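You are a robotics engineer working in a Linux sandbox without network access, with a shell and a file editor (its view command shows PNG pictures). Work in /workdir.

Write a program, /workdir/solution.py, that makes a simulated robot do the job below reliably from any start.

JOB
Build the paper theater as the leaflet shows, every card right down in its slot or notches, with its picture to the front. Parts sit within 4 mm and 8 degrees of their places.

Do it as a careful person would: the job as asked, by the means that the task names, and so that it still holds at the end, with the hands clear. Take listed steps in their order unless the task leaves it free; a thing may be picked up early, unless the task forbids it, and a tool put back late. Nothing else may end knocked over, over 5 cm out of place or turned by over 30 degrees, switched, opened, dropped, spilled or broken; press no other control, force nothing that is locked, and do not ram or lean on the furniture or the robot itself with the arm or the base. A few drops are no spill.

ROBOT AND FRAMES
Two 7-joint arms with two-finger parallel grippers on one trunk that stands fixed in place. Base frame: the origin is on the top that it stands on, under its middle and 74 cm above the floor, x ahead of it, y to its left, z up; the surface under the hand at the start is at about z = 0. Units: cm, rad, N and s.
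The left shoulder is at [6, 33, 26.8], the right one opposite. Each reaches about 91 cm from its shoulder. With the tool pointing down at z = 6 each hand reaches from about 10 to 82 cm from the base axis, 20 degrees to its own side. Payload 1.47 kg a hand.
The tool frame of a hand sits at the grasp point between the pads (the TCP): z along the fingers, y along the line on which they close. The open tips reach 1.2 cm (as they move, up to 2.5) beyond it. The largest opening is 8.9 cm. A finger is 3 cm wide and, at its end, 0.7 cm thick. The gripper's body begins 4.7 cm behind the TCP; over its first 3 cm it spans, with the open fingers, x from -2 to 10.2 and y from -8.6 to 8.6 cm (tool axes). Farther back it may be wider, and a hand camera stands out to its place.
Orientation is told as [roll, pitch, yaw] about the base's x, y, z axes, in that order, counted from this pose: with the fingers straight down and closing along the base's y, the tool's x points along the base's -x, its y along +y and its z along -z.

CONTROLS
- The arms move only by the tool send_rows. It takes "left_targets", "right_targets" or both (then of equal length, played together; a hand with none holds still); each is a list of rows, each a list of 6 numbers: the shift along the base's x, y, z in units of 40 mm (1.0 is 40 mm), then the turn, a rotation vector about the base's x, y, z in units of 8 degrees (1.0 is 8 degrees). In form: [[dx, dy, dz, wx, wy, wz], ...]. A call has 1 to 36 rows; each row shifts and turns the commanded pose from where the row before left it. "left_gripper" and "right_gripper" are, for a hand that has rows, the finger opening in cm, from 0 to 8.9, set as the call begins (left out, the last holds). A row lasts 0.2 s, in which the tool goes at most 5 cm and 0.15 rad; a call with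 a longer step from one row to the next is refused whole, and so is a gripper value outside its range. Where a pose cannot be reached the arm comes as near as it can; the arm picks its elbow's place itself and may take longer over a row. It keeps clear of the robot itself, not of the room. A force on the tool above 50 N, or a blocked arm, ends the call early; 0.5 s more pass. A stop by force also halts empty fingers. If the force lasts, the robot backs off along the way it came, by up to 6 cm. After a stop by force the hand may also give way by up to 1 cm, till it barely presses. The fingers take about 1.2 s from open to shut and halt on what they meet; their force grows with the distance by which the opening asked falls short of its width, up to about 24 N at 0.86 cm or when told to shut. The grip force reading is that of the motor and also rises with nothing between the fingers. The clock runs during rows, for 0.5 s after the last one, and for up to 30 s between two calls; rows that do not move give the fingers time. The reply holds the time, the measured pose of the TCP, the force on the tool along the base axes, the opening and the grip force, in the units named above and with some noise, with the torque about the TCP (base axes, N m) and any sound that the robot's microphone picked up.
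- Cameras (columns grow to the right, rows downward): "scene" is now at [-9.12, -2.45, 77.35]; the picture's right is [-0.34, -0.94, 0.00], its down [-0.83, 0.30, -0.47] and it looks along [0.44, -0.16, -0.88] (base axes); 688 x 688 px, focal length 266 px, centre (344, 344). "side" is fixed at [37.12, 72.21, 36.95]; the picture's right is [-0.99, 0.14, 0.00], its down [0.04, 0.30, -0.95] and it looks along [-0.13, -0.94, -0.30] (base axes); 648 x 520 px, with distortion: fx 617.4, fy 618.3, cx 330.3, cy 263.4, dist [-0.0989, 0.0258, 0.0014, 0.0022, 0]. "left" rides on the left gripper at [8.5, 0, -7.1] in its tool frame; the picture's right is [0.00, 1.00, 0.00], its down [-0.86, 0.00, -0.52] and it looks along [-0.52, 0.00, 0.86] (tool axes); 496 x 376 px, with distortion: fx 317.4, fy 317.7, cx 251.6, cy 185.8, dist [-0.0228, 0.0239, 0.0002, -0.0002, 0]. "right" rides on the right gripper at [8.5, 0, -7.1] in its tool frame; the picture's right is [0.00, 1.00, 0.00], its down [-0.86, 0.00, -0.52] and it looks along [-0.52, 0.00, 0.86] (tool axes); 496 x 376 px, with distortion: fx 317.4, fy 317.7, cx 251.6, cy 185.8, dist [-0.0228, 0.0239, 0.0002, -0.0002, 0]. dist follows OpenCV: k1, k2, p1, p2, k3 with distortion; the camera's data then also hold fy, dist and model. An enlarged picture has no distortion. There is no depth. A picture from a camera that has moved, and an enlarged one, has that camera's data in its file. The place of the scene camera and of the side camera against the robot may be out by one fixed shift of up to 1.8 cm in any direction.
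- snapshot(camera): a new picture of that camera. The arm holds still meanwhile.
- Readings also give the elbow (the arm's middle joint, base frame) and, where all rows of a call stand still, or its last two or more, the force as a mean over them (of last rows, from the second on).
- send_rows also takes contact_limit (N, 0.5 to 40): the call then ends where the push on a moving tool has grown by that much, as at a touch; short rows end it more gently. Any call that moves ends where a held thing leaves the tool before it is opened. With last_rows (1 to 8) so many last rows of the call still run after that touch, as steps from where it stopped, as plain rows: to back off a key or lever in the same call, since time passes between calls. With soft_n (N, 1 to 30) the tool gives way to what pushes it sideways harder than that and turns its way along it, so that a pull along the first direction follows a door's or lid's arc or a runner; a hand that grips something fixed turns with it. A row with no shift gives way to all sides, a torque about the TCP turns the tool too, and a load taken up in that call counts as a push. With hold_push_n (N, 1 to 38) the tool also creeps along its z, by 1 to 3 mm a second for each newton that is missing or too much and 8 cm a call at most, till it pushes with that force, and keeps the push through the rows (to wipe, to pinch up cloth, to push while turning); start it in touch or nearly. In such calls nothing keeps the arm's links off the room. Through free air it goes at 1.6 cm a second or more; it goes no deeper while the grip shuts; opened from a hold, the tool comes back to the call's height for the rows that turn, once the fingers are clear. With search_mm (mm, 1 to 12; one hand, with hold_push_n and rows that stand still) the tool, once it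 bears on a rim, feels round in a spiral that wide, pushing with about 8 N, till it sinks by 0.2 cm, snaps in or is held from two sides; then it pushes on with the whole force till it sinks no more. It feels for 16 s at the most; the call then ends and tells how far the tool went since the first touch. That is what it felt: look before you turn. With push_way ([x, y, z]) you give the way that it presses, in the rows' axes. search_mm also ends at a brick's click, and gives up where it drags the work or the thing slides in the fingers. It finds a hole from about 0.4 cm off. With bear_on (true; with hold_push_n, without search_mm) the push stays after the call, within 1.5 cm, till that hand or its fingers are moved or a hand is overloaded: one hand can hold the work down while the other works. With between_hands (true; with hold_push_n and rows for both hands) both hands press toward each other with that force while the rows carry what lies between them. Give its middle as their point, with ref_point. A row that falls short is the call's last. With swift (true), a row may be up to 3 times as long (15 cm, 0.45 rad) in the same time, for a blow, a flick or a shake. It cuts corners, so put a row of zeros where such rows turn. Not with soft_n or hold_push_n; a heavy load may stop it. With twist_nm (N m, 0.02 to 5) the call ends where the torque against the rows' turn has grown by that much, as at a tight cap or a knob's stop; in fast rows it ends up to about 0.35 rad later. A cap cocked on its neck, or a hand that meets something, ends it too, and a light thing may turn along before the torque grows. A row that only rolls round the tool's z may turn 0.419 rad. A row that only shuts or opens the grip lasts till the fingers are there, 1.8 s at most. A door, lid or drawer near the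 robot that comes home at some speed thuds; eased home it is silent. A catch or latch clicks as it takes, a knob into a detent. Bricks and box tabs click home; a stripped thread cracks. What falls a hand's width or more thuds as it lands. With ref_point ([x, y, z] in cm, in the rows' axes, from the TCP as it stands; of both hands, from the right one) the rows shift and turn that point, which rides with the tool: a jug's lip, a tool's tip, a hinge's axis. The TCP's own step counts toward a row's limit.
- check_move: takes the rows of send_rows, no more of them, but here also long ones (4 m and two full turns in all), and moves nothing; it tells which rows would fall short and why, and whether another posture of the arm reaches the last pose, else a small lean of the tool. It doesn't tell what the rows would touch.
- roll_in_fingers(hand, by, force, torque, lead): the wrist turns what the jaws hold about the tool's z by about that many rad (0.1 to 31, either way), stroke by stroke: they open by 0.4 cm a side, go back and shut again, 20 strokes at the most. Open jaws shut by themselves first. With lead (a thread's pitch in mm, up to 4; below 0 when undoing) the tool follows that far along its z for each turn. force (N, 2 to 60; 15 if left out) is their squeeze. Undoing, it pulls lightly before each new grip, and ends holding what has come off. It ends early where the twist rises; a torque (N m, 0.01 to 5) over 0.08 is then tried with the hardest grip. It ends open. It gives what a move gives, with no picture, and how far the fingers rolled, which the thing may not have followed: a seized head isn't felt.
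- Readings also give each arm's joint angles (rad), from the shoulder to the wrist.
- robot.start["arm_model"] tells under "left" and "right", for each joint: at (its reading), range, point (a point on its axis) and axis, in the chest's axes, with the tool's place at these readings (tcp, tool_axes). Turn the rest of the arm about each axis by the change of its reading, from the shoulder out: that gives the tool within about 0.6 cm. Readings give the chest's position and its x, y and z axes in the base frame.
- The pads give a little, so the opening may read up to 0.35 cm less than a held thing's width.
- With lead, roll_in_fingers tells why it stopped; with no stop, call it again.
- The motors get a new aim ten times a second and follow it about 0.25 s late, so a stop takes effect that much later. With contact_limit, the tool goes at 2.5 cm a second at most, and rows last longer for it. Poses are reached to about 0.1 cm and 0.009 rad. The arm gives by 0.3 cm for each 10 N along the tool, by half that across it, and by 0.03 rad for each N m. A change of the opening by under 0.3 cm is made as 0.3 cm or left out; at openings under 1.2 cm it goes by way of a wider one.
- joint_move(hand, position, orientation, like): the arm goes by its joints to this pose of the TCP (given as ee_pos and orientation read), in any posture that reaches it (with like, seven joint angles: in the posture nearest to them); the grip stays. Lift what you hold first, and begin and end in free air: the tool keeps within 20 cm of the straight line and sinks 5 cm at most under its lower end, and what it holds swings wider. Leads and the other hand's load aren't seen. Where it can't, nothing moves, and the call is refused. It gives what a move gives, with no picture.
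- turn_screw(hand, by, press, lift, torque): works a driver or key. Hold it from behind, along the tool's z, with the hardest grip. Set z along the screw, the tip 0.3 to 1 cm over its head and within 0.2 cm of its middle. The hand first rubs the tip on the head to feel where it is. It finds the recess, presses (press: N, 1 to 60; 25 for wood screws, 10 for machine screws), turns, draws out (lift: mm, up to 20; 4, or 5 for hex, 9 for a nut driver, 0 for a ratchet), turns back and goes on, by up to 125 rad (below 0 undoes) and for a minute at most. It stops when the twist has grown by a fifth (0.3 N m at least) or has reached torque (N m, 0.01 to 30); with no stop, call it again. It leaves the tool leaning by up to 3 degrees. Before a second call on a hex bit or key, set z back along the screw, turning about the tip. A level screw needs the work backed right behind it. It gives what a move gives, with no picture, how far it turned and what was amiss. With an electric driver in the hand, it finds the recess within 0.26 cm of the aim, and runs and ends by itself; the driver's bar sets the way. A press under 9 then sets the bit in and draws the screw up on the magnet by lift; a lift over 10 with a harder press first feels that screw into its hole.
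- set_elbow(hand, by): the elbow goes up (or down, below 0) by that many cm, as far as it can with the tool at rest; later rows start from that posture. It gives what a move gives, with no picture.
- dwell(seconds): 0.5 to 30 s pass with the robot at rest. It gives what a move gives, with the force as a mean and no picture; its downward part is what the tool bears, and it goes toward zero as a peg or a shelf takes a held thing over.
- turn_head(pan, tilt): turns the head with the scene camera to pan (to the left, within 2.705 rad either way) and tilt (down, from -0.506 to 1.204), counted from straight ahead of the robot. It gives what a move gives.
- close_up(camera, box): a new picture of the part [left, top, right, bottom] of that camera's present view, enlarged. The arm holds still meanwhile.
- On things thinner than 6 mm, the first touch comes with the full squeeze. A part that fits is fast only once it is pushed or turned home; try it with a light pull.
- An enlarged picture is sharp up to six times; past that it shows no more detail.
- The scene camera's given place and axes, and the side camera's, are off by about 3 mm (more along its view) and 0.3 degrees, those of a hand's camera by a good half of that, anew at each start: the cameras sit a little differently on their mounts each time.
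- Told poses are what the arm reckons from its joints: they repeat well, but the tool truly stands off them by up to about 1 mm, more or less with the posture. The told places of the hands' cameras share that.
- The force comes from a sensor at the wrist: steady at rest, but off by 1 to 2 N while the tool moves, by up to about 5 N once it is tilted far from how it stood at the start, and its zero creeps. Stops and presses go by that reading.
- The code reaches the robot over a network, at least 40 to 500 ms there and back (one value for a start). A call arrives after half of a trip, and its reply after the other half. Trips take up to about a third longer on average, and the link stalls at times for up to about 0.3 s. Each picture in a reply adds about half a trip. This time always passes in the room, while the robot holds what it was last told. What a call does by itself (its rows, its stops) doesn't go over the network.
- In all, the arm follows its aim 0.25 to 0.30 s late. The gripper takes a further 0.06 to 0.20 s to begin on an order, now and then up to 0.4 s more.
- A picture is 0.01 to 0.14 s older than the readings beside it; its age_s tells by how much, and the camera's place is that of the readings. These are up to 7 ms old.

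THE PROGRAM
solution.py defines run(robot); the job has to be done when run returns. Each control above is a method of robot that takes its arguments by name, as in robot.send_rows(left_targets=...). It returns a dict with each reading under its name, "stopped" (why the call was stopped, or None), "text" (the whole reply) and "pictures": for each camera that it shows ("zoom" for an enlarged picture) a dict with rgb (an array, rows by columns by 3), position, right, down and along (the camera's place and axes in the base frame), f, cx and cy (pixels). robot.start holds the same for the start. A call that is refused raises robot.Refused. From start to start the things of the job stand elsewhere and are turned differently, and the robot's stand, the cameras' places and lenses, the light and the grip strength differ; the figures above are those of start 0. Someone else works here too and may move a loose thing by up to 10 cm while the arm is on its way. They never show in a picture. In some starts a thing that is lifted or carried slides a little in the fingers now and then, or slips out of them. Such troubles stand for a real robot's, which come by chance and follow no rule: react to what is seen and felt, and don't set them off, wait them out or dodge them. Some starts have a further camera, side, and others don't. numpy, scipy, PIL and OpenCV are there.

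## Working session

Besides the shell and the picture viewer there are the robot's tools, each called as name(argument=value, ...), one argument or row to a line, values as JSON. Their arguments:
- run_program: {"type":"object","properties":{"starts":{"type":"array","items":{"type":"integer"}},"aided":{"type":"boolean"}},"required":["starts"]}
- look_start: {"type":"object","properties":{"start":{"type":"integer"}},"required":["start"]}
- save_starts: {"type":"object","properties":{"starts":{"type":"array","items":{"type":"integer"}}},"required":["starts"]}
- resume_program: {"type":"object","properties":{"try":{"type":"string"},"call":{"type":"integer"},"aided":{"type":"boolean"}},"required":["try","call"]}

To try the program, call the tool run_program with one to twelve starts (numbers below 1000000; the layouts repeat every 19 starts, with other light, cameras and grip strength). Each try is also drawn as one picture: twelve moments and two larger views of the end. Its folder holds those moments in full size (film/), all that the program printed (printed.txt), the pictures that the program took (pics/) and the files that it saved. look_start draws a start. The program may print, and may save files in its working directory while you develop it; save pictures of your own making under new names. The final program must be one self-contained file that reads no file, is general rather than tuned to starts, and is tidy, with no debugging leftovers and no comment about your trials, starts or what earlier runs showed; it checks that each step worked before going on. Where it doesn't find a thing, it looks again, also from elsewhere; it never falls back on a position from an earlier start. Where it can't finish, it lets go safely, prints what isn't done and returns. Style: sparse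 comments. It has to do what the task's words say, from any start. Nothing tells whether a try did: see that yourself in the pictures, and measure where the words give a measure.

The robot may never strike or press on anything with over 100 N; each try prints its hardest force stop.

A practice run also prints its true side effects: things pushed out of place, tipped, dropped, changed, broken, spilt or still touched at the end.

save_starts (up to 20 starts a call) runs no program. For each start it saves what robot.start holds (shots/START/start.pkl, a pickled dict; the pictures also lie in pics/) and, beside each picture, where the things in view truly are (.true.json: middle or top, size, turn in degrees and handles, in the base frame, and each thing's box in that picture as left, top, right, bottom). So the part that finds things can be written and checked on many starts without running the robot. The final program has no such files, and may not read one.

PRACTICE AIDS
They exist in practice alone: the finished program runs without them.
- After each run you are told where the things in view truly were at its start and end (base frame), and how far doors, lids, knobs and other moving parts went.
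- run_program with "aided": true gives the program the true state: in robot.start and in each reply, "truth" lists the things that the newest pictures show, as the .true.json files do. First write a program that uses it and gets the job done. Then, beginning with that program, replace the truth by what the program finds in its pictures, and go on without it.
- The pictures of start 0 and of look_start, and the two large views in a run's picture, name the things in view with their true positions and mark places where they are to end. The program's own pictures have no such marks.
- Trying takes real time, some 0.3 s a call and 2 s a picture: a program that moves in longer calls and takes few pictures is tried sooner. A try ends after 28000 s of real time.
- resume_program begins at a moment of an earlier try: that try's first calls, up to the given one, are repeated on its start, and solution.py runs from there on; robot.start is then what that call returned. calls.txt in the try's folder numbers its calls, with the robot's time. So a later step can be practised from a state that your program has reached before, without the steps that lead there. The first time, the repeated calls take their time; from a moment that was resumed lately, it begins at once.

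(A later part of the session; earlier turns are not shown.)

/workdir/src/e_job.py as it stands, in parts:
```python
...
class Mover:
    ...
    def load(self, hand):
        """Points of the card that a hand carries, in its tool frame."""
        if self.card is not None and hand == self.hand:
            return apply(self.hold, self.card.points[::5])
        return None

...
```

View /tmp/m.png

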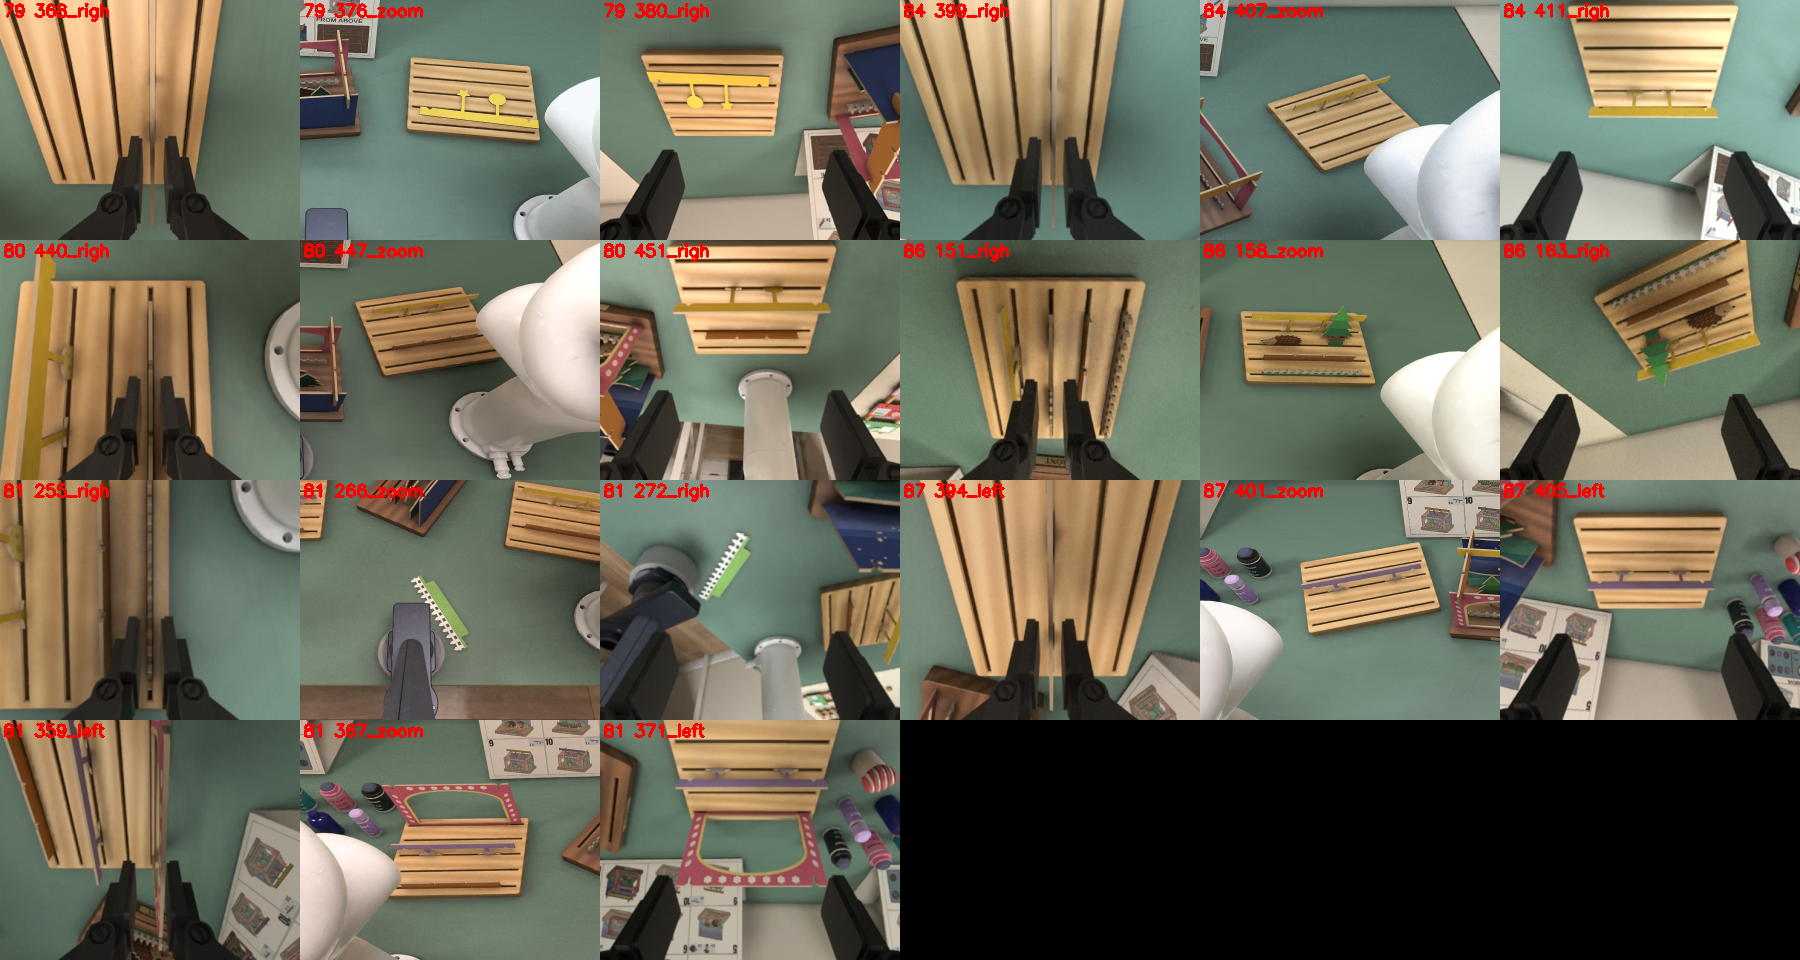

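run_program(
  starts=[91,92,93,94,95,96,97,98,99,100,101,102],
  aided=false,
)

```text
start 91: the program ran to its end; ended at 2269 s after 924 calls; force stops 0; side effects: none; picture: runs/047_start91/film.png
truly, at the start (base frame, cm): theater base middle [37.1, -25.2, 1.1], turned 172.0 degrees; night sky card middle [29.1, -52.4, 7.5], turned -97.0 degrees; hill card middle [28.9, 1.1, 4.3], turned -100.0 degrees; pine tree card middle [21.0, -56.6, 5.2], turned -97.0 degrees; cottage card middle [21.1, -1.6, 4.4], turned -100.0 degrees; hedgehog card middle [22.2, -47.2, 3.2], turned -97.0 degrees; toadstool card middle [22.6, 7.2, 3.6], turned -100.0 degrees; fence card middle [14.5, -50.6, 2.4], turned -97.0 degrees; stage arch middle [32.7, 0.4, 7.5], turned -100.0 degrees; notched rail middle [18.2, 2.9, 2.2], turned -100.0 degrees; notched rail middle [18.1, -51.0, 2.2], turned -97.0 degrees; moon hanger middle [25.2, -51.9, 4.0], turned -97.0 degrees; cloud hanger middle [25.3, 1.7, 3.3], turned -100.0 degrees; card holder middle [25.3, 1.7, 0.9], turned -100.0 degrees; card holder middle [21.7, -51.5, 0.9], turned -97.0 degrees; leaf page middle [4.8, -100.3, 1.5], turned -91.0 degrees
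truly, at the end (base frame, cm): theater base middle [37.1, -25.2, 1.1], turned 172.0 degrees; night sky card middle [36.2, -31.2, 7.7], turned 172.0 degrees; hill card middle [36.6, -28.8, 4.5], turned 172.0 degrees; pine tree card middle [41.5, -27.0, 5.3], turned 172.0 degrees; cottage card middle [33.6, -26.0, 4.6], turned 172.0 degrees; hedgehog card middle [38.6, -24.2, 3.4], turned 173.0 degrees; toadstool card middle [31.7, -23.3, 3.8], turned 172.0 degrees; fence card middle [37.6, -21.6, 2.6], turned 172.0 degrees; stage arch middle [37.8, -19.3, 7.7], turned 172.0 degrees; notched rail middle [45.0, -26.3, 14.2], turned 82.0 degrees; notched rail middle [29.1, -24.2, 14.2], turned 82.0 degrees; moon hanger middle [36.7, -27.6, 12.8], turned 173.0 degrees; cloud hanger middle [37.3, -22.8, 13.5], turned 172.0 degrees; card holder middle [17.5, -52.2, 0.9], turned -109.0 degrees

start 92: the program ran to its end; ended at 15176 s after 6458 calls; force stops 0; side effects: none; picture: runs/047_start92/film.png
truly, at the start (base frame, cm): theater base middle [27.5, -7.1, 1.1], turned -176.0 degrees; night sky card middle [43.4, -30.4, 7.5], turned -81.0 degrees; hill card middle [30.6, 22.1, 4.3], turned -103.0 degrees; pine tree card middle [36.8, -36.7, 5.2], turned -81.0 degrees; cottage card middle [22.7, 19.8, 4.4], turned -103.0 degrees; hedgehog card middle [35.3, -27.3, 3.2], turned -81.0 degrees; toadstool card middle [24.7, 28.6, 3.6], turned -103.0 degrees; fence card middle [28.9, -32.7, 2.4], turned -81.0 degrees; stage arch middle [34.4, 21.3, 7.5], turned -103.0 degrees; notched rail middle [20.1, 24.5, 2.2], turned -103.0 degrees; notched rail middle [32.5, -32.1, 2.2], turned -81.0 degrees; moon hanger middle [39.6, -31.0,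 4.0], turned -81.0 degrees; cloud hanger middle [27.1, 22.9, 3.3], turned -103.0 degrees; card holder middle [27.1, 22.9, 0.9], turned -103.0 degrees; mini mister middle [38.3, 43.5, 4.1], turned -90.0 degrees; leaflet middle [61.4, -9.3, 13.3], turned -89.0 degrees
truly, at the end (base frame, cm): theater base middle [27.6, -7.1, 1.1], turned -176.0 degrees; night sky card middle [28.1, -13.1, 7.7], turned -176.0 degrees; hill card middle [27.9, -10.7, 4.5], turned -176.0 degrees; pine tree card middle [32.3, -7.9, 5.4], turned -176.0 degrees; cottage card middle [23.8, -8.6, 4.9], turned -176.0 degrees; hedgehog card middle [28.8, -5.8, 3.4], turned -175.0 degrees; toadstool card middle [21.9, -6.3, 3.8], turned -176.0 degrees; fence card middle [27.4, -3.5, 2.6], turned -175.0 degrees; stage arch middle [27.2, -1.1, 7.7], turned -176.0 degrees; notched rail middle [35.6, -6.5, 14.2], turned -86.0 degrees; notched rail middle [19.7, -7.7, 14.2], turned -86.0 degrees; moon hanger middle [27.8, -9.5, 12.8], turned -176.0 degrees; cloud hanger middle [27.4, -4.7, 13.5], turned -176.0 degrees; dauber cap middle [24.3, 57.5, 1.0], turned 90.0 degrees; dauber cap middle [24.3, 50.5, 1.0], turned 90.0 degrees; heart page middle [13.8, -75.3, 1.5], turned -88.0 degrees
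Not finished, because a card has left its place and could not be put back. Not in place: cottage.

start 93: the program ran to its end; ended at 920 s after 432 calls; force stops 0; side effects: none; picture: runs/047_start93/film.png
truly, at the start (base frame, cm): theater base middle [28.9, 1.9, 1.1], turned -82.0 degrees; night sky card middle [44.7, -24.8, 7.5], turned -94.0 degrees; hill card middle [36.6, 29.6, 4.3], turned -117.0 degrees; pine tree card middle [36.9, -29.5, 5.2], turned -94.0 degrees; cottage card middle [28.3, 29.3, 4.4], turned -117.0 degrees; hedgehog card middle [37.6, -20.0, 3.2], turned -94.0 degrees; toadstool card middle [32.4, 37.4, 3.6], turned -117.0 degrees; fence card middle [30.1, -23.9, 2.4], turned -94.0 degrees; stage arch middle [40.0, 27.9, 7.5], turned -117.0 degrees; notched rail middle [27.0, 34.5, 2.2], turned -117.0 degrees; notched rail middle [33.7, -24.1, 2.2], turned -94.0 degrees; moon hanger middle [40.9, -24.6, 4.0], turned -94.0 degrees; cloud hanger middle [33.4, 31.3, 3.3], turned -117.0 degrees; card holder middle [33.4, 31.3, 0.9], turned -117.0 degrees; leaflet middle [60.4, 15.3, 13.3], turned -81.0 degrees; mini mister middle [38.3, 48.5, 4.1], turned -90.0 degrees
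truly, at the end (base frame, cm): theater base middle [28.9, 1.8, 1.1], turned -82.0 degrees; night sky card middle [34.8, 2.6, 7.7], turned -82.0 degrees; hill card middle [32.5, 2.2, 4.5], turned -82.0 degrees; pine tree card middle [29.5, 6.5, 5.3], turned -82.0 degrees; cottage card middle [30.6, -1.4, 4.6], turned -82.0 degrees; hedgehog card middle [27.5, 2.9, 3.4], turned -82.0 degrees; toadstool card middle [28.5, -4.0, 3.8], turned -82.0 degrees; fence card middle [25.3, 1.3, 2.6], turned -82.0 degrees; stage arch middle [22.9, 1.0, 7.7], turned -82.0 degrees; notched rail middle [27.8, 9.7, 14.2], turned -172.0 degrees; notched rail middle [29.9, -6.1, 14.2], turned 8.0 degrees; moon hanger middle [31.3, 2.2, 12.8], turned -82.0 degrees; cloud hanger middle [26.5, 1.5, 13.5], turned -83.0 degrees; heart page middle [13.8, -70.3, 1.5], turned -88.0 degrees; dauber cap middle [24.3, 62.5, 1.0], turned 90.0 degrees; dauber cap middle [24.3, 55.5, 1.0], turned 90.0 degrees

start 94: the program ran to its end; ended at 832 s after 371 calls; force stops 0; side effects: none; picture: runs/047_start94/film.png
truly, at the start (base frame, cm): theater base middle [34.9, -7.3, 1.1], turned -4.0 degrees; night sky card middle [35.5, -33.4, 7.5], turned -81.0 degrees; hill card middle [30.3, 19.3, 4.3], turned -62.0 degrees; pine tree card middle [29.0, -39.8, 5.2], turned -81.0 degrees; cottage card middle [25.9, 12.4, 4.4], turned -62.0 degrees; hedgehog card middle [27.5, -30.4, 3.2], turned -81.0 degrees; toadstool card middle [21.6, 20.3, 3.6], turned -62.0 degrees; fence card middle [21.1, -35.8, 2.4], turned -81.0 degrees; stage arch middle [33.7, 21.2, 7.5], turned -62.0 degrees; notched rail middle [20.9, 14.2, 2.2], turned -62.0 degrees; notched rail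 middle [24.6, -35.2, 2.2], turned -81.0 degrees; moon hanger middle [31.7, -34.1, 4.0], turned -81.0 degrees; cloud hanger middle [27.2, 17.6, 3.3], turned -62.0 degrees; card holder middle [27.2, 17.6, 0.9], turned -62.0 degrees; leaflet middle [63.4, 2.8, 13.3], turned -95.0 degrees; card holder middle [28.2, -34.6, 0.9], turned -81.0 degrees
truly, at the end (base frame, cm): theater base middle [34.9, -7.3, 1.1], turned -4.0 degrees; night sky card middle [35.4, -1.3, 7.7], turned -4.0 degrees; hill card middle [35.2, -3.7, 4.5], turned -4.0 degrees; pine tree card middle [30.4, -5.8, 5.3], turned -4.0 degrees; cottage card middle [38.4, -6.3, 4.6], turned -4.0 degrees; hedgehog card middle [33.5, -8.4, 3.4], turned -4.0 degrees; toadstool card middle [40.4, -8.8, 3.8], turned -4.0 degrees; fence card middle [34.7, -10.9, 2.6], turned -4.0 degrees; stage arch middle [34.5, -13.3, 7.7], turned -4.0 degrees; notched rail middle [26.9, -6.7, 14.2], turned 86.0 degrees; notched rail middle [42.9, -7.8, 14.2], turned 86.0 degrees; moon hanger middle [35.1, -4.9, 12.8], turned -4.0 degrees; cloud hanger middle [34.7, -9.7, 13.5], turned -4.0 degrees; dauber cap middle [24.3, 52.5, 1.0], turned 90.0 degrees

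start 95: the program ran to its end; ended at 949 s after 400 calls; force stops 0; side effects: none; picture: runs/047_start95/film.png
truly, at the start (base frame, cm): theater base middle [36.8, -12.0, 1.1], turned -136.0 degrees; night sky card middle [31.7, -38.8, 7.5], turned -77.0 degrees; hill card middle [42.5, 14.6, 4.3], turned -110.0 degrees; pine tree card middle [25.6, -45.6, 5.2], turned -77.0 degrees; cottage card middle [34.4, 13.4, 4.4], turned -110.0 degrees; hedgehog card middle [23.5, -36.3, 3.2], turned -77.0 degrees; toadstool card middle [37.5, 21.8, 3.6], turned -110.0 degrees; fence card middle [17.4, -42.1, 2.4], turned -77.0 degrees; stage arch middle [46.2, 13.3, 7.5], turned -110.0 degrees; notched rail middle [32.4, 18.4, 2.2], turned -110.0 degrees; notched rail middle [20.9, -41.3, 2.2], turned -77.0 degrees; moon hanger middle [28.0, -39.7, 4.0], turned -77.0 degrees; cloud hanger middle [39.2, 15.9, 3.3], turned -110.0 degrees; card holder middle [39.2, 15.9, 0.9], turned -110.0 degrees; mini mister middle [38.3, 33.5, 4.1], turned -90.0 degrees; black dauber middle [45.3, 33.5, 3.9], turned -105.0 degrees
truly, at the end (base frame, cm): theater base middle [36.7, -12.1, 1.1], turned -135.0 degrees; night sky card middle [41.0, -16.4, 7.7], turned -135.0 degrees; hill card middle [39.3, -14.6, 4.5], turned -135.0 degrees; pine tree card middle [40.9, -9.7, 5.3], turned -135.0 degrees; cottage card middle [35.2, -15.3, 4.6], turned -135.0 degrees; hedgehog card middle [36.8, -10.4, 3.4], turned -135.0 degrees; toadstool card middle [31.9, -15.3, 3.8], turned -135.0 degrees; fence card middle [34.2, -9.5, 2.6], turned -135.0 degrees; stage arch middle [32.5, -7.8, 7.7], turned -135.0 degrees; notched rail middle [42.5, -6.5, 14.2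], turned 135.0 degrees; notched rail middle [31.0, -17.7, 14.2], turned -45.0 degrees; moon hanger middle [38.5, -13.8, 12.8], turned -135.0 degrees; cloud hanger middle [35.0, -10.4, 13.5], turned -136.0 degrees

start 96: the program ran to its end; ended at 937 s after 408 calls; force stops 0; side effects: none; picture: runs/047_start96/film.png
truly, at the start (base frame, cm): theater base middle [29.4, 1.8, 1.1], turned -14.0 degrees; night sky card middle [35.3, -22.2, 7.5], turned -91.0 degrees; hill card middle [30.9, 27.5, 4.3], turned -77.0 degrees; pine tree card middle [27.8, -27.3, 5.2], turned -91.0 degrees; cottage card middle [24.8, 21.9, 4.4], turned -77.0 degrees; hedgehog card middle [27.9, -17.8, 3.2], turned -91.0 degrees; toadstool card middle [22.8, 30.7, 3.6], turned -77.0 degrees; fence card middle [20.6, -22.0, 2.4], turned -91.0 degrees; stage arch middle [34.7, 28.3, 7.5], turned -77.0 degrees; notched rail middle [20.4, 25.0, 2.2], turned -77.0 degrees; notched rail middle [24.2, -22.0, 2.2], turned -91.0 degrees; moon hanger middle [31.4, -22.2, 4.0], turned -91.0 degrees; cloud hanger middle [27.4, 26.6, 3.3], turned -77.0 degrees; black dauber middle [45.3, 48.5, 3.9], turned -105.0 degrees; mini mister middle [38.3, 48.5, 4.1], turned -90.0 degrees; leaflet middle [59.7, 0.5, 13.3], turned -100.0 degrees
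truly, at the end (base frame, cm): theater base middle [29.6, 1.8, 1.1], turned -14.0 degrees; night sky card middle [31.0, 7.6, 7.7], turned -14.0 degrees; hill card middle [30.4, 5.3, 4.5], turned -14.0 degrees; pine tree card middle [25.4, 4.0, 5.4], turned -14.0 degrees; cottage card middle [33.2, 2.1, 4.6], turned -14.0 degrees; hedgehog card middle [28.1, 0.9, 3.4], turned -14.0 degrees; toadstool card middle [34.7, -0.7, 3.8], turned -14.0 degrees; fence card middle [28.7, -1.7, 2.6], turned -14.0 degrees; stage arch middle [28.1, -4.1, 7.7], turned -14.0 degrees; notched rail middle [21.8, 3.7, 14.2], turned -104.0 degrees; notched rail middle [37.3, -0.1, 14.2], turned -104.0 degrees; moon hanger middle [30.1, 4.1, 12.8], turned -14.0 degrees; cloud hanger middle [28.9, -0.6, 13.5], turned -14.0 degrees; heart page middle [13.8, -70.3, 1.5], turned -88.0 degrees; dauber cap middle [24.3, 62.5, 1.0], turned 90.0 degrees; dauber cap middle [24.3, 55.5, 1.0], turned 90.0 degrees

start 97: the program ran to its end; ended at 912 s after 389 calls; force stops 0; side effects: none; picture: runs/047_start97/film.png
truly, at the start (base frame, cm): theater base middle [26.0, -2.0, 1.1], turned -4.0 degrees; night sky card middle [43.3, -31.2, 7.5], turned -102.0 degrees; hill card middle [38.7, 25.5, 4.3], turned -91.0 degrees; pine tree card middle [35.0, -34.8, 5.2], turned -102.0 degrees; cottage card middle [31.4, 21.7, 4.4], turned -91.0 degrees; hedgehog card middle [36.9, -25.5, 3.2], turned -102.0 degrees; toadstool card middle [31.6, 30.7, 3.6], turned -91.0 degrees; fence card middle [29.0, -28.3, 2.4], turned -102.0 degrees; stage arch middle [42.5, 25.4, 7.5], turned -91.0 degrees; notched rail middle [27.9, 25.7, 2.2], turned -91.0 degrees; notched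 rail middle [32.5, -29.0, 2.2], turned -102.0 degrees; moon hanger middle [39.6, -30.5, 4.0], turned -102.0 degrees; cloud hanger middle [35.1, 25.6, 3.3], turned -91.0 degrees; card holder middle [35.1, 25.6, 0.9], turned -91.0 degrees; mini mister middle [38.3, 43.5, 4.1], turned -90.0 degrees; leaflet middle [62.0, -8.5, 13.3], turned -92.0 degrees
truly, at the end (base frame, cm): theater base middle [26.0, -2.0, 1.1], turned -4.0 degrees; night sky card middle [26.3, 4.0, 7.7], turned -4.0 degrees; hill card middle [26.3, 1.6, 4.5], turned -4.0 degrees; pine tree card middle [21.5, -0.5, 5.4], turned -4.0 degrees; cottage card middle [29.5, -1.0, 4.6], turned -4.0 degrees; hedgehog card middle [24.6, -3.1, 3.4], turned -4.0 degrees; toadstool card middle [31.5, -3.6, 3.8], turned -4.0 degrees; fence card middle [25.7, -5.6, 2.6], turned -4.0 degrees; stage arch middle [25.6, -8.0, 7.7], turned -4.0 degrees; notched rail middle [18.0, -1.4, 14.2], turned -94.0 degrees; notched rail middle [34.0, -2.5, 14.2], turned -94.0 degrees; moon hanger middle [26.2, 0.4, 12.8], turned -4.0 degrees; cloud hanger middle [25.8, -4.4, 13.5], turned -4.0 degrees; heart page middle [13.8, -75.3, 1.5], turned -88.0 degrees

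start 98: the program ran to its end; ended at 1033 s after 422 calls; force stops 0; side effects: none; picture: runs/047_start98/film.png
truly, at the start (base frame, cm): theater base middle [30.8, 5.9, 1.1], turned 95.0 degrees; night sky card middle [40.0, -25.0, 7.5], turned -96.0 degrees; hill card middle [29.3, 30.1, 4.3], turned -108.0 degrees; pine tree card middle [32.0, -29.3, 5.2], turned -96.0 degrees; cottage card middle [21.2, 28.5, 4.4], turned -108.0 degrees; hedgehog card middle [33.1, -19.9, 3.2], turned -96.0 degrees; toadstool card middle [23.9, 37.1, 3.6], turned -108.0 degrees; fence card middle [25.4, -23.3, 2.4], turned -96.0 degrees; stage arch middle [32.9, 29.0, 7.5], turned -108.0 degrees; notched rail middle [19.0, 33.4, 2.2], turned -108.0 degrees; notched rail middle [29.0, -23.7, 2.2], turned -96.0 degrees; moon hanger middle [36.2, -24.6, 4.0], turned -96.0 degrees; cloud hanger middle [25.8, 31.2, 3.3], turned -108.0 degrees; leaflet middle [53.7, 12.1, 13.3], turned -93.0 degrees; mini mister middle [38.3, 48.5, 4.1], turned -90.0 degrees; black dauber middle [45.3, 48.5, 3.9], turned -105.0 degrees
truly, at the end (base frame, cm): theater base middle [30.7, 5.9, 1.1], turned 95.0 degrees; night sky card middle [24.8, 5.3, 7.7], turned 95.0 degrees; hill card middle [27.2, 5.5, 4.5], turned 95.0 degrees; pine tree card middle [30.0, 1.1, 5.3], turned 95.0 degrees; cottage card middle [29.2, 9.1, 4.6], turned 95.0 degrees; hedgehog card middle [32.1, 4.6, 3.4], turned 95.0 degrees; toadstool card middle [31.4, 11.5, 3.8], turned 95.0 degrees; fence card middle [34.3, 6.2, 2.6], turned 95.0 degrees; stage arch middle [36.7, 6.4, 7.7], turned 95.0 degrees; notched rail middle [31.4, -2.1, 14.2], turned -175.0 degrees; notched rail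 middle [30.0, 13.8, 14.2], turned 5.0 degrees; moon hanger middle [28.3, 5.6, 12.8], turned 95.0 degrees; cloud hanger middle [33.1, 6.0, 13.5], turned 95.0 degrees; heart page middle [13.8, -70.3, 1.5], turned -88.0 degrees; dauber cap middle [24.3, 55.5, 1.0], turned 90.0 degrees; flower page middle [22.8, -70.3, 1.5], turned -92.0 degrees

start 99: the program ran to its end; ended at 1844 s after 782 calls; force stops 0; side effects: none; picture: runs/047_start99/film.png
truly, at the start (base frame, cm): theater base middle [14.4, 0.3, 1.1], turned 89.0 degrees; night sky card middle [33.4, -24.6, 7.5], turned -79.0 degrees; hill card middle [31.1, 26.6, 4.3], turned -104.0 degrees; pine tree card middle [27.1, -31.1, 5.2], turned -79.0 degrees; cottage card middle [23.1, 24.6, 4.4], turned -104.0 degrees; hedgehog card middle [25.3, -21.7, 3.2], turned -79.0 degrees; toadstool card middle [25.4, 33.3, 3.6], turned -104.0 degrees; fence card middle [19.1, -27.3, 2.4], turned -79.0 degrees; stage arch middle [34.8, 25.7, 7.5], turned -104.0 degrees; notched rail middle [20.6, 29.3, 2.2], turned -104.0 degrees; notched rail middle [22.6, -26.6, 2.2], turned -79.0 degrees; moon hanger middle [29.7, -25.3, 4.0], turned -79.0 degrees; cloud hanger middle [27.6, 27.5, 3.3], turned -104.0 degrees; leaflet middle [53.6, 6.8, 13.3], turned -93.0 degrees; black dauber middle [35.3, 48.5, 3.9], turned -105.0 degrees; mini mister middle [28.3, 48.5, 4.1], turned -90.0 degrees
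truly, at the end (base frame, cm): theater base middle [14.4, 0.4, 1.1], turned 90.0 degrees; night sky card middle [8.4, 0.5, 7.7], turned 90.0 degrees; hill card middle [10.8, 0.5, 4.5], turned 90.0 degrees; pine tree card middle [13.1, -4.2, 5.3], turned 90.0 degrees; cottage card middle [13.2, 3.8, 4.6], turned 90.0 degrees; hedgehog card middle [15.6, -0.9, 3.4], turned 90.0 degrees; toadstool card middle [15.6, 6.0, 3.8], turned 90.0 degrees; fence card middle [18.0, 0.4, 2.6], turned 90.0 degrees; stage arch middle [20.4, 0.4, 7.7], turned 90.0 degrees; notched rail middle [14.4, -7.6, 14.2], turned 180.0 degrees; notched rail middle [14.4, 8.5, 14.2], turned 180.0 degrees; moon hanger middle [12.0, 0.5, 12.8], turned 90.0 degrees; cloud hanger middle [16.8, 0.5, 13.5], turned 90.0 degrees; spray top middle [21.3, 62.5, 1.7], turned 90.0 degrees; dauber cap middle [14.3, 62.5, 1.0], turned 90.0 degrees; spritz bottle middle [28.3, 55.5, 4.0], turned -90.0 degrees

start 100: the program ran to its end; ended at 990 s after 400 calls; force stops 0; side effects: none; picture: runs/047_start100/film.png
truly, at the start (base frame, cm): theater base middle [37.6, -0.9, 1.1], turned 150.0 degrees; night sky card middle [35.6, -30.6, 7.5], turned -103.0 degrees; hill card middle [36.1, 27.6, 4.3], turned -88.0 degrees; pine tree card middle [27.1, -34.0, 5.2], turned -103.0 degrees; cottage card middle [29.0, 23.3, 4.4], turned -88.0 degrees; hedgehog card middle [29.3, -24.7, 3.2], turned -103.0 degrees; toadstool card middle [28.7, 32.3, 3.6], turned -88.0 degrees; fence card middle [21.3, -27.3, 2.4], turned -103.0 degrees; stage arch middle [39.9, 27.7, 7.5], turned -88.0 degrees; notched rail middle [25.3, 27.2, 2.2], turned -88.0 degrees; notched rail middle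 [24.8, -28.1, 2.2], turned -103.0 degrees; moon hanger middle [31.8, -29.8, 4.0], turned -103.0 degrees; cloud hanger middle [32.5, 27.5, 3.3], turned -88.0 degrees; card holder middle [32.5, 27.5, 0.9], turned -88.0 degrees; mini mister middle [38.3, 43.5, 4.1], turned -90.0 degrees; black dauber middle [45.3, 43.5, 3.9], turned -105.0 degrees
truly, at the end (base frame, cm): theater base middle [37.6, -0.9, 1.1], turned 150.0 degrees; night sky card middle [34.6, -6.1, 7.7], turned 150.0 degrees; hill card middle [35.7, -4.0, 4.5], turned 150.0 degrees; pine tree card middle [40.9, -4.3, 5.4], turned 150.0 degrees; cottage card middle [34.0, -0.3, 4.6], turned 150.0 degrees; hedgehog card middle [39.3, -0.5, 3.4], turned 150.0 degrees; toadstool card middle [33.3, 2.9, 3.8], turned 150.0 degrees; fence card middle [39.4, 2.2, 2.6], turned 150.0 degrees; stage arch middle [40.6, 4.2, 7.7], turned 150.0 degrees; notched rail middle [44.5, -5.0, 14.2], turned -120.0 degrees; notched rail middle [30.7, 3.0, 14.2], turned 60.0 degrees; moon hanger middle [36.5, -3.0, 12.8], turned 150.0 degrees; cloud hanger middle [38.8, 1.1, 13.5], turned 150.0 degrees; dauber cap middle [24.3, 57.5, 1.0], turned 90.0 degrees; dauber cap middle [24.3, 50.5, 1.0], turned 90.0 degrees; heart page middle [13.8, -75.3, 1.5], turned -88.0 degrees

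start 101: the program ran to its end; ended at 2160 s after 794 calls; force stops 0; side effects: none; picture: runs/047_start101/film.png
truly, at the start (base frame, cm): theater base middle [27.4, -11.0, 1.1], turned -1.0 degrees; night sky card middle [37.3, -32.5, 7.5], turned -90.0 degrees; hill card middle [38.4, 13.4, 4.3], turned -93.0 degrees; pine tree card middle [29.9, -37.7, 5.2], turned -90.0 degrees; cottage card middle [31.0, 9.8, 4.4], turned -93.0 degrees; hedgehog card middle [29.8, -28.2, 3.2], turned -90.0 degrees; toadstool card middle [31.5, 18.8, 3.6], turned -93.0 degrees; fence card middle [22.7, -32.5, 2.4], turned -90.0 degrees; stage arch middle [42.3, 13.2, 7.5], turned -93.0 degrees; notched rail middle [27.6, 14.0, 2.2], turned -93.0 degrees; notched rail middle [26.3, -32.5, 2.2], turned -90.0 degrees; moon hanger middle [33.5, -32.5, 4.0], turned -90.0 degrees; cloud hanger middle [34.8, 13.6, 3.3], turned -93.0 degrees; card holder middle [34.8, 13.6, 0.9], turned -93.0 degrees; card holder middle [29.9, -32.5, 0.9], turned -90.0 degrees; mini mister middle [38.3, 38.5, 4.1], turned -90.0 degrees
truly, at the end (base frame, cm): theater base middle [27.5, -11.1, 1.1], turned -1.0 degrees; night sky card middle [27.6, -5.1, 7.7], turned -1.0 degrees; hill card middle [27.5, -7.5, 4.5], turned -1.0 degrees; pine tree card middle [22.9, -9.9, 5.3], turned -1.0 degrees; cottage card middle [30.4, -9.9, 4.9], turned -1.0 degrees; hedgehog card middle [26.2, -12.3, 3.4], turned -1.0 degrees; toadstool card middle [33.1, -12.4, 3.8], turned -1.0 degrees; fence card middle [27.5, -14.7, 2.6], turned -1.0 degrees; stage arch middle [27.4, -17.1, 7.7], turned -1.0 degrees; notched rail middle [19.5, -10.9, 14.2], turned -91.0 degrees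; notched rail middle [35.5, -11.2, 14.2], turned -91.0 degrees; moon hanger middle [27.5, -8.7, 12.8], turned -1.0 degrees; cloud hanger middle [27.4, -13.5, 13.5], turned -1.0 degrees; dauber cap middle [24.3, 52.5, 1.0], turned 90.0 degrees

start 102: the program ran to its end; ended at 918 s after 392 calls; force stops 0; side effects: none; picture: runs/047_start102/film.png
truly, at the start (base frame, cm): theater base middle [37.5, 4.9, 1.1], turned 109.0 degrees; night sky card middle [31.7, -21.2, 7.5], turned -68.0 degrees; hill card middle [41.7, 30.9, 4.3], turned -90.0 degrees; pine tree card middle [26.7, -28.8, 5.2], turned -68.0 degrees; cottage card middle [34.5, 26.9, 4.4], turned -90.0 degrees; hedgehog card middle [23.2, -20.0, 3.2], turned -68.0 degrees; toadstool card middle [34.5, 35.9, 3.6], turned -90.0 degrees; fence card middle [18.1, -26.7, 2.4], turned -68.0 degrees; stage arch middle [45.6, 30.9, 7.5], turned -90.0 degrees; notched rail middle [30.9, 30.9, 2.2], turned -90.0 degrees; notched rail middle [21.5, -25.3, 2.2], turned -68.0 degrees; moon hanger middle [28.1, -22.6, 4.0], turned -68.0 degrees; cloud hanger middle [38.1, 30.9, 3.3], turned -90.0 degrees; leaflet middle [60.1, -5.6, 13.3], turned -92.0 degrees; mini mister middle [38.3, 48.5, 4.1], turned -90.0 degrees; black dauber middle [45.3, 48.5, 3.9], turned -105.0 degrees
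truly, at the end (base frame, cm): theater base middle [37.4, 4.9, 1.1], turned 109.0 degrees; night sky card middle [31.8, 3.0, 7.7], turned 109.0 degrees; hill card middle [34.1, 3.7, 4.5], turned 109.0 degrees; pine tree card middle [37.9, 0.2, 5.3], turned 110.0 degrees; cottage card middle [35.2, 7.7, 4.6], turned 109.0 degrees; hedgehog card middle [39.0, 4.1, 3.4], turned 110.0 degrees; toadstool card middle [36.7, 10.6, 3.8], turned 109.0 degrees; fence card middle [40.8, 6.1, 2.6], turned 110.0 degrees; stage arch middle [43.1, 7.0, 7.7], turned 109.0 degrees; notched rail middle [40.1, -2.6, 14.2], turned -160.0 degrees; notched rail middle [34.8, 12.5, 14.2], turned 19.0 degrees; moon hanger middle [35.2, 4.2, 12.8], turned 109.0 degrees; cloud hanger middle [39.7, 5.7, 13.5], turned 109.0 degrees; heart page middle [13.8, -70.3, 1.5], turned -88.0 degrees; dauber cap middle [24.3, 62.5, 1.0], turned 90.0 degrees; dauber cap middle [24.3, 55.5, 1.0], turned 90.0 degrees
```

```bash
cd /workdir && cat > dev/seq.py <<'E'
import glob,json,os,sys
from PIL import Image
for d in sys.argv[1:]:
    seq=''
    for f in sorted(glob.glob(d+'/pics/*.json'),key=lambda f:int(os.path.basename(f).split('_')[0])):
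        n,k=os.path.basename(f).split('_')[:2]
        if int(n)==0: continue
        if 'zoom' in k: seq+=' W%s '%n if json.load(open(f))['f']/Image.open(f[:-4]+'png').size[0]<1.33 else 's'
        else: seq+=k[0].upper()
    print(d.split('start')[1],seq.replace('  ',' ')[:420])
E
python3 dev/seq.py runs/047_start{91,92,99,101}
```

```text
91 S W007 W008 W010 RLLRRsLLLLssRRRRs W087 W088 R W093 RRsRRRRsRRRRsRRRRR W195 W196 RRRR W225 W226 RRRR W254 W255 RRRR W281 W282 RRRR W308 W309 RRR W331 W332 RRRRRR W366 W367 RRRRRRRRR W402 RRRRRRRsRRRRRRRRRR W488 W489 RR W499 RRRR W526 W527 RRR W548 W549 RRR W563 RRRR W589 W590 RRR W613 W614 RRR W637 W638 RRR W660 W661 R W677 W678 RsRRR W713 RRRRRsRRRR W757 RRRsRRRRsRRRRsRR W827 RRRRRsRR W860 sRRRRsRRRRsRRRRsRRRRsRRR W
92 S W006 sLLLLssRRRRs W051 W052 W054 RRsRRLLsLLLRRsRRRLLsLLLRRsRRLLsLLRRsRR W281 RRRLLsLLLLsLLRRsRRRRsRRRRsRR W428 RRRR W450 sRRRRRRRRRRsRRRRRRRRRRsLLLLLLLLLLsLLLLLLLLLLsRRRRRRRRR W642 sRRRRRRRRRRsLLLLLLLLLLsLLLLLLLLLLsRRRRRRRRRsRRRRRRRRRR W844 sLLLLLLLLLLsLLLLLLLLLLsLLLLLLLLLLsRRRRRRRRRR W1006 sLLLLLLLLLLsLLLLLLLLLLsLLLLLLLLLLsRRRRRRRRR W1166 sLLLLLLLLLLsLLLLLLLLLLsLLLLLLLLLLsRRRRRRRRRR W1326 sLLLLLLLLLLsLLLLLLLLLLsLL
99 S W009 W010 sLLLLssRRRRs W056 W057 W059 RRsRRLLsLLRRsRRRRsRRRRR W202 sRRRRRRsRRR W254 LLLL W277 LLL W291 sLLLLLsRRRRRRsLLLLLsLLLRRsRRLLsLLRR W477 sRRRRRRRsRRRRRsRRRRRRRRRRsRR W590 W591 LLLL W613 LLL W627 sLLLLLsRRRRsLLLLLsLLLLssLLLRRsRRRRsRRLLsLL W833 LLL
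101 S W006 sLLLLssRRRRs W052 W053 W055 RRsRRLLsLLLRRsRRRLLsLLsLLLRRsRRLLsLLRR W279 sRRR W303 sR W321 W322 RRRR W352 W353 RR W374 W375 R W395 W396 R W414 W415 R W432 W433 R W450 W451 R W468 W469 R W486 W487 R W503 W504 R W520 W521 R W537 W538 R W554 W555 R W571 W572 R W591 W592 R W606 W607 R W623 W624 R W644 W645 R W665 W666 RsRRR W721 RRRLLsLLLLsLLRRsRRRRsRRLLsLL W848 RRR
```

```bash
cd /workdir && cat > dev/mont.py <<'E'
import glob,os,sys,cv2,numpy as np
# mont.py out cols w run:n,n,n ...
out,cols,w=sys.argv[1],int(sys.argv[2]),int(sys.argv[3]); ims=[]
for a in sys.argv[4:]:
    run,ns=a.split(':'); fs={int(os.path.basename(f).split('_')[0]):f for f in glob.glob('/workdir/runs/%s/pics/*.png'%run)}
    for x in ns.split(','):
        lo,hi=(map(int,x.split('-')) if '-' in x else (int(x),int(x)))
        for n in sorted(k for k in fs if lo<=k<=hi):
            im=cv2.resize(cv2.imread(fs[n]),(w,w*3//4),interpolation=cv2.INTER_AREA); cv2.putText(im,'%s %s'%(run.split('start')[1],os.path.basename(fs[n])[:-4]),(3,16),0,0.55,(0,0,255),2); ims.append(im)
ims+=[np.zeros_like(ims[0])]*(-len(ims)%cols)
cv2.imwrite(out,np.vstack([np.hstack(ims[i:i+cols]) for i in range(0,len(ims),cols)]))
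E
for s in 92 101; do ls runs/047_start$s/pics | grep png | sort -n | awk -F_ '$1>130 && $1<300' | tr '\n' ' '; echo; done
```

```text
133_right.png 140_zoom.png 144_right.png 146_right.png 154_right.png 164_left.png 167_left.png 174_zoom.png 177_left.png 180_left.png 188_left.png 198_right.png 201_right.png 208_zoom.png 211_right.png 214_right.png 224_left.png 226_left.png 233_zoom.png 236_left.png 239_left.png 257_right.png 259_right.png 267_zoom.png 270_right.png 272_right.png 281_zoom.png 286_right.png 289_right.png 292_right.png 297_left.png 
134_right.png 137_right.png 144_zoom.png 148_right.png 150_right.png 158_right.png 168_left.png 171_left.png 178_zoom.png 181_left.png 184_left.png 197_zoom.png 200_left.png 202_left.png 210_left.png 220_right.png 222_right.png 230_zoom.png 233_right.png 235_right.png 244_left.png 246_left.png 254_zoom.png 257_left.png 259_left.png 269_right.png 272_right.png 279_zoom.png 280_zoom.png 284_right.png 289_right.png 292_right.png 
```

```bash
cd /workdir && python3 dev/mont.py /tmp/m.png 4 440 047_start92:174,180,188,214,239,286,289,292 047_start101:178,184,197,202,210,722-737
```

```text
(no output)
```

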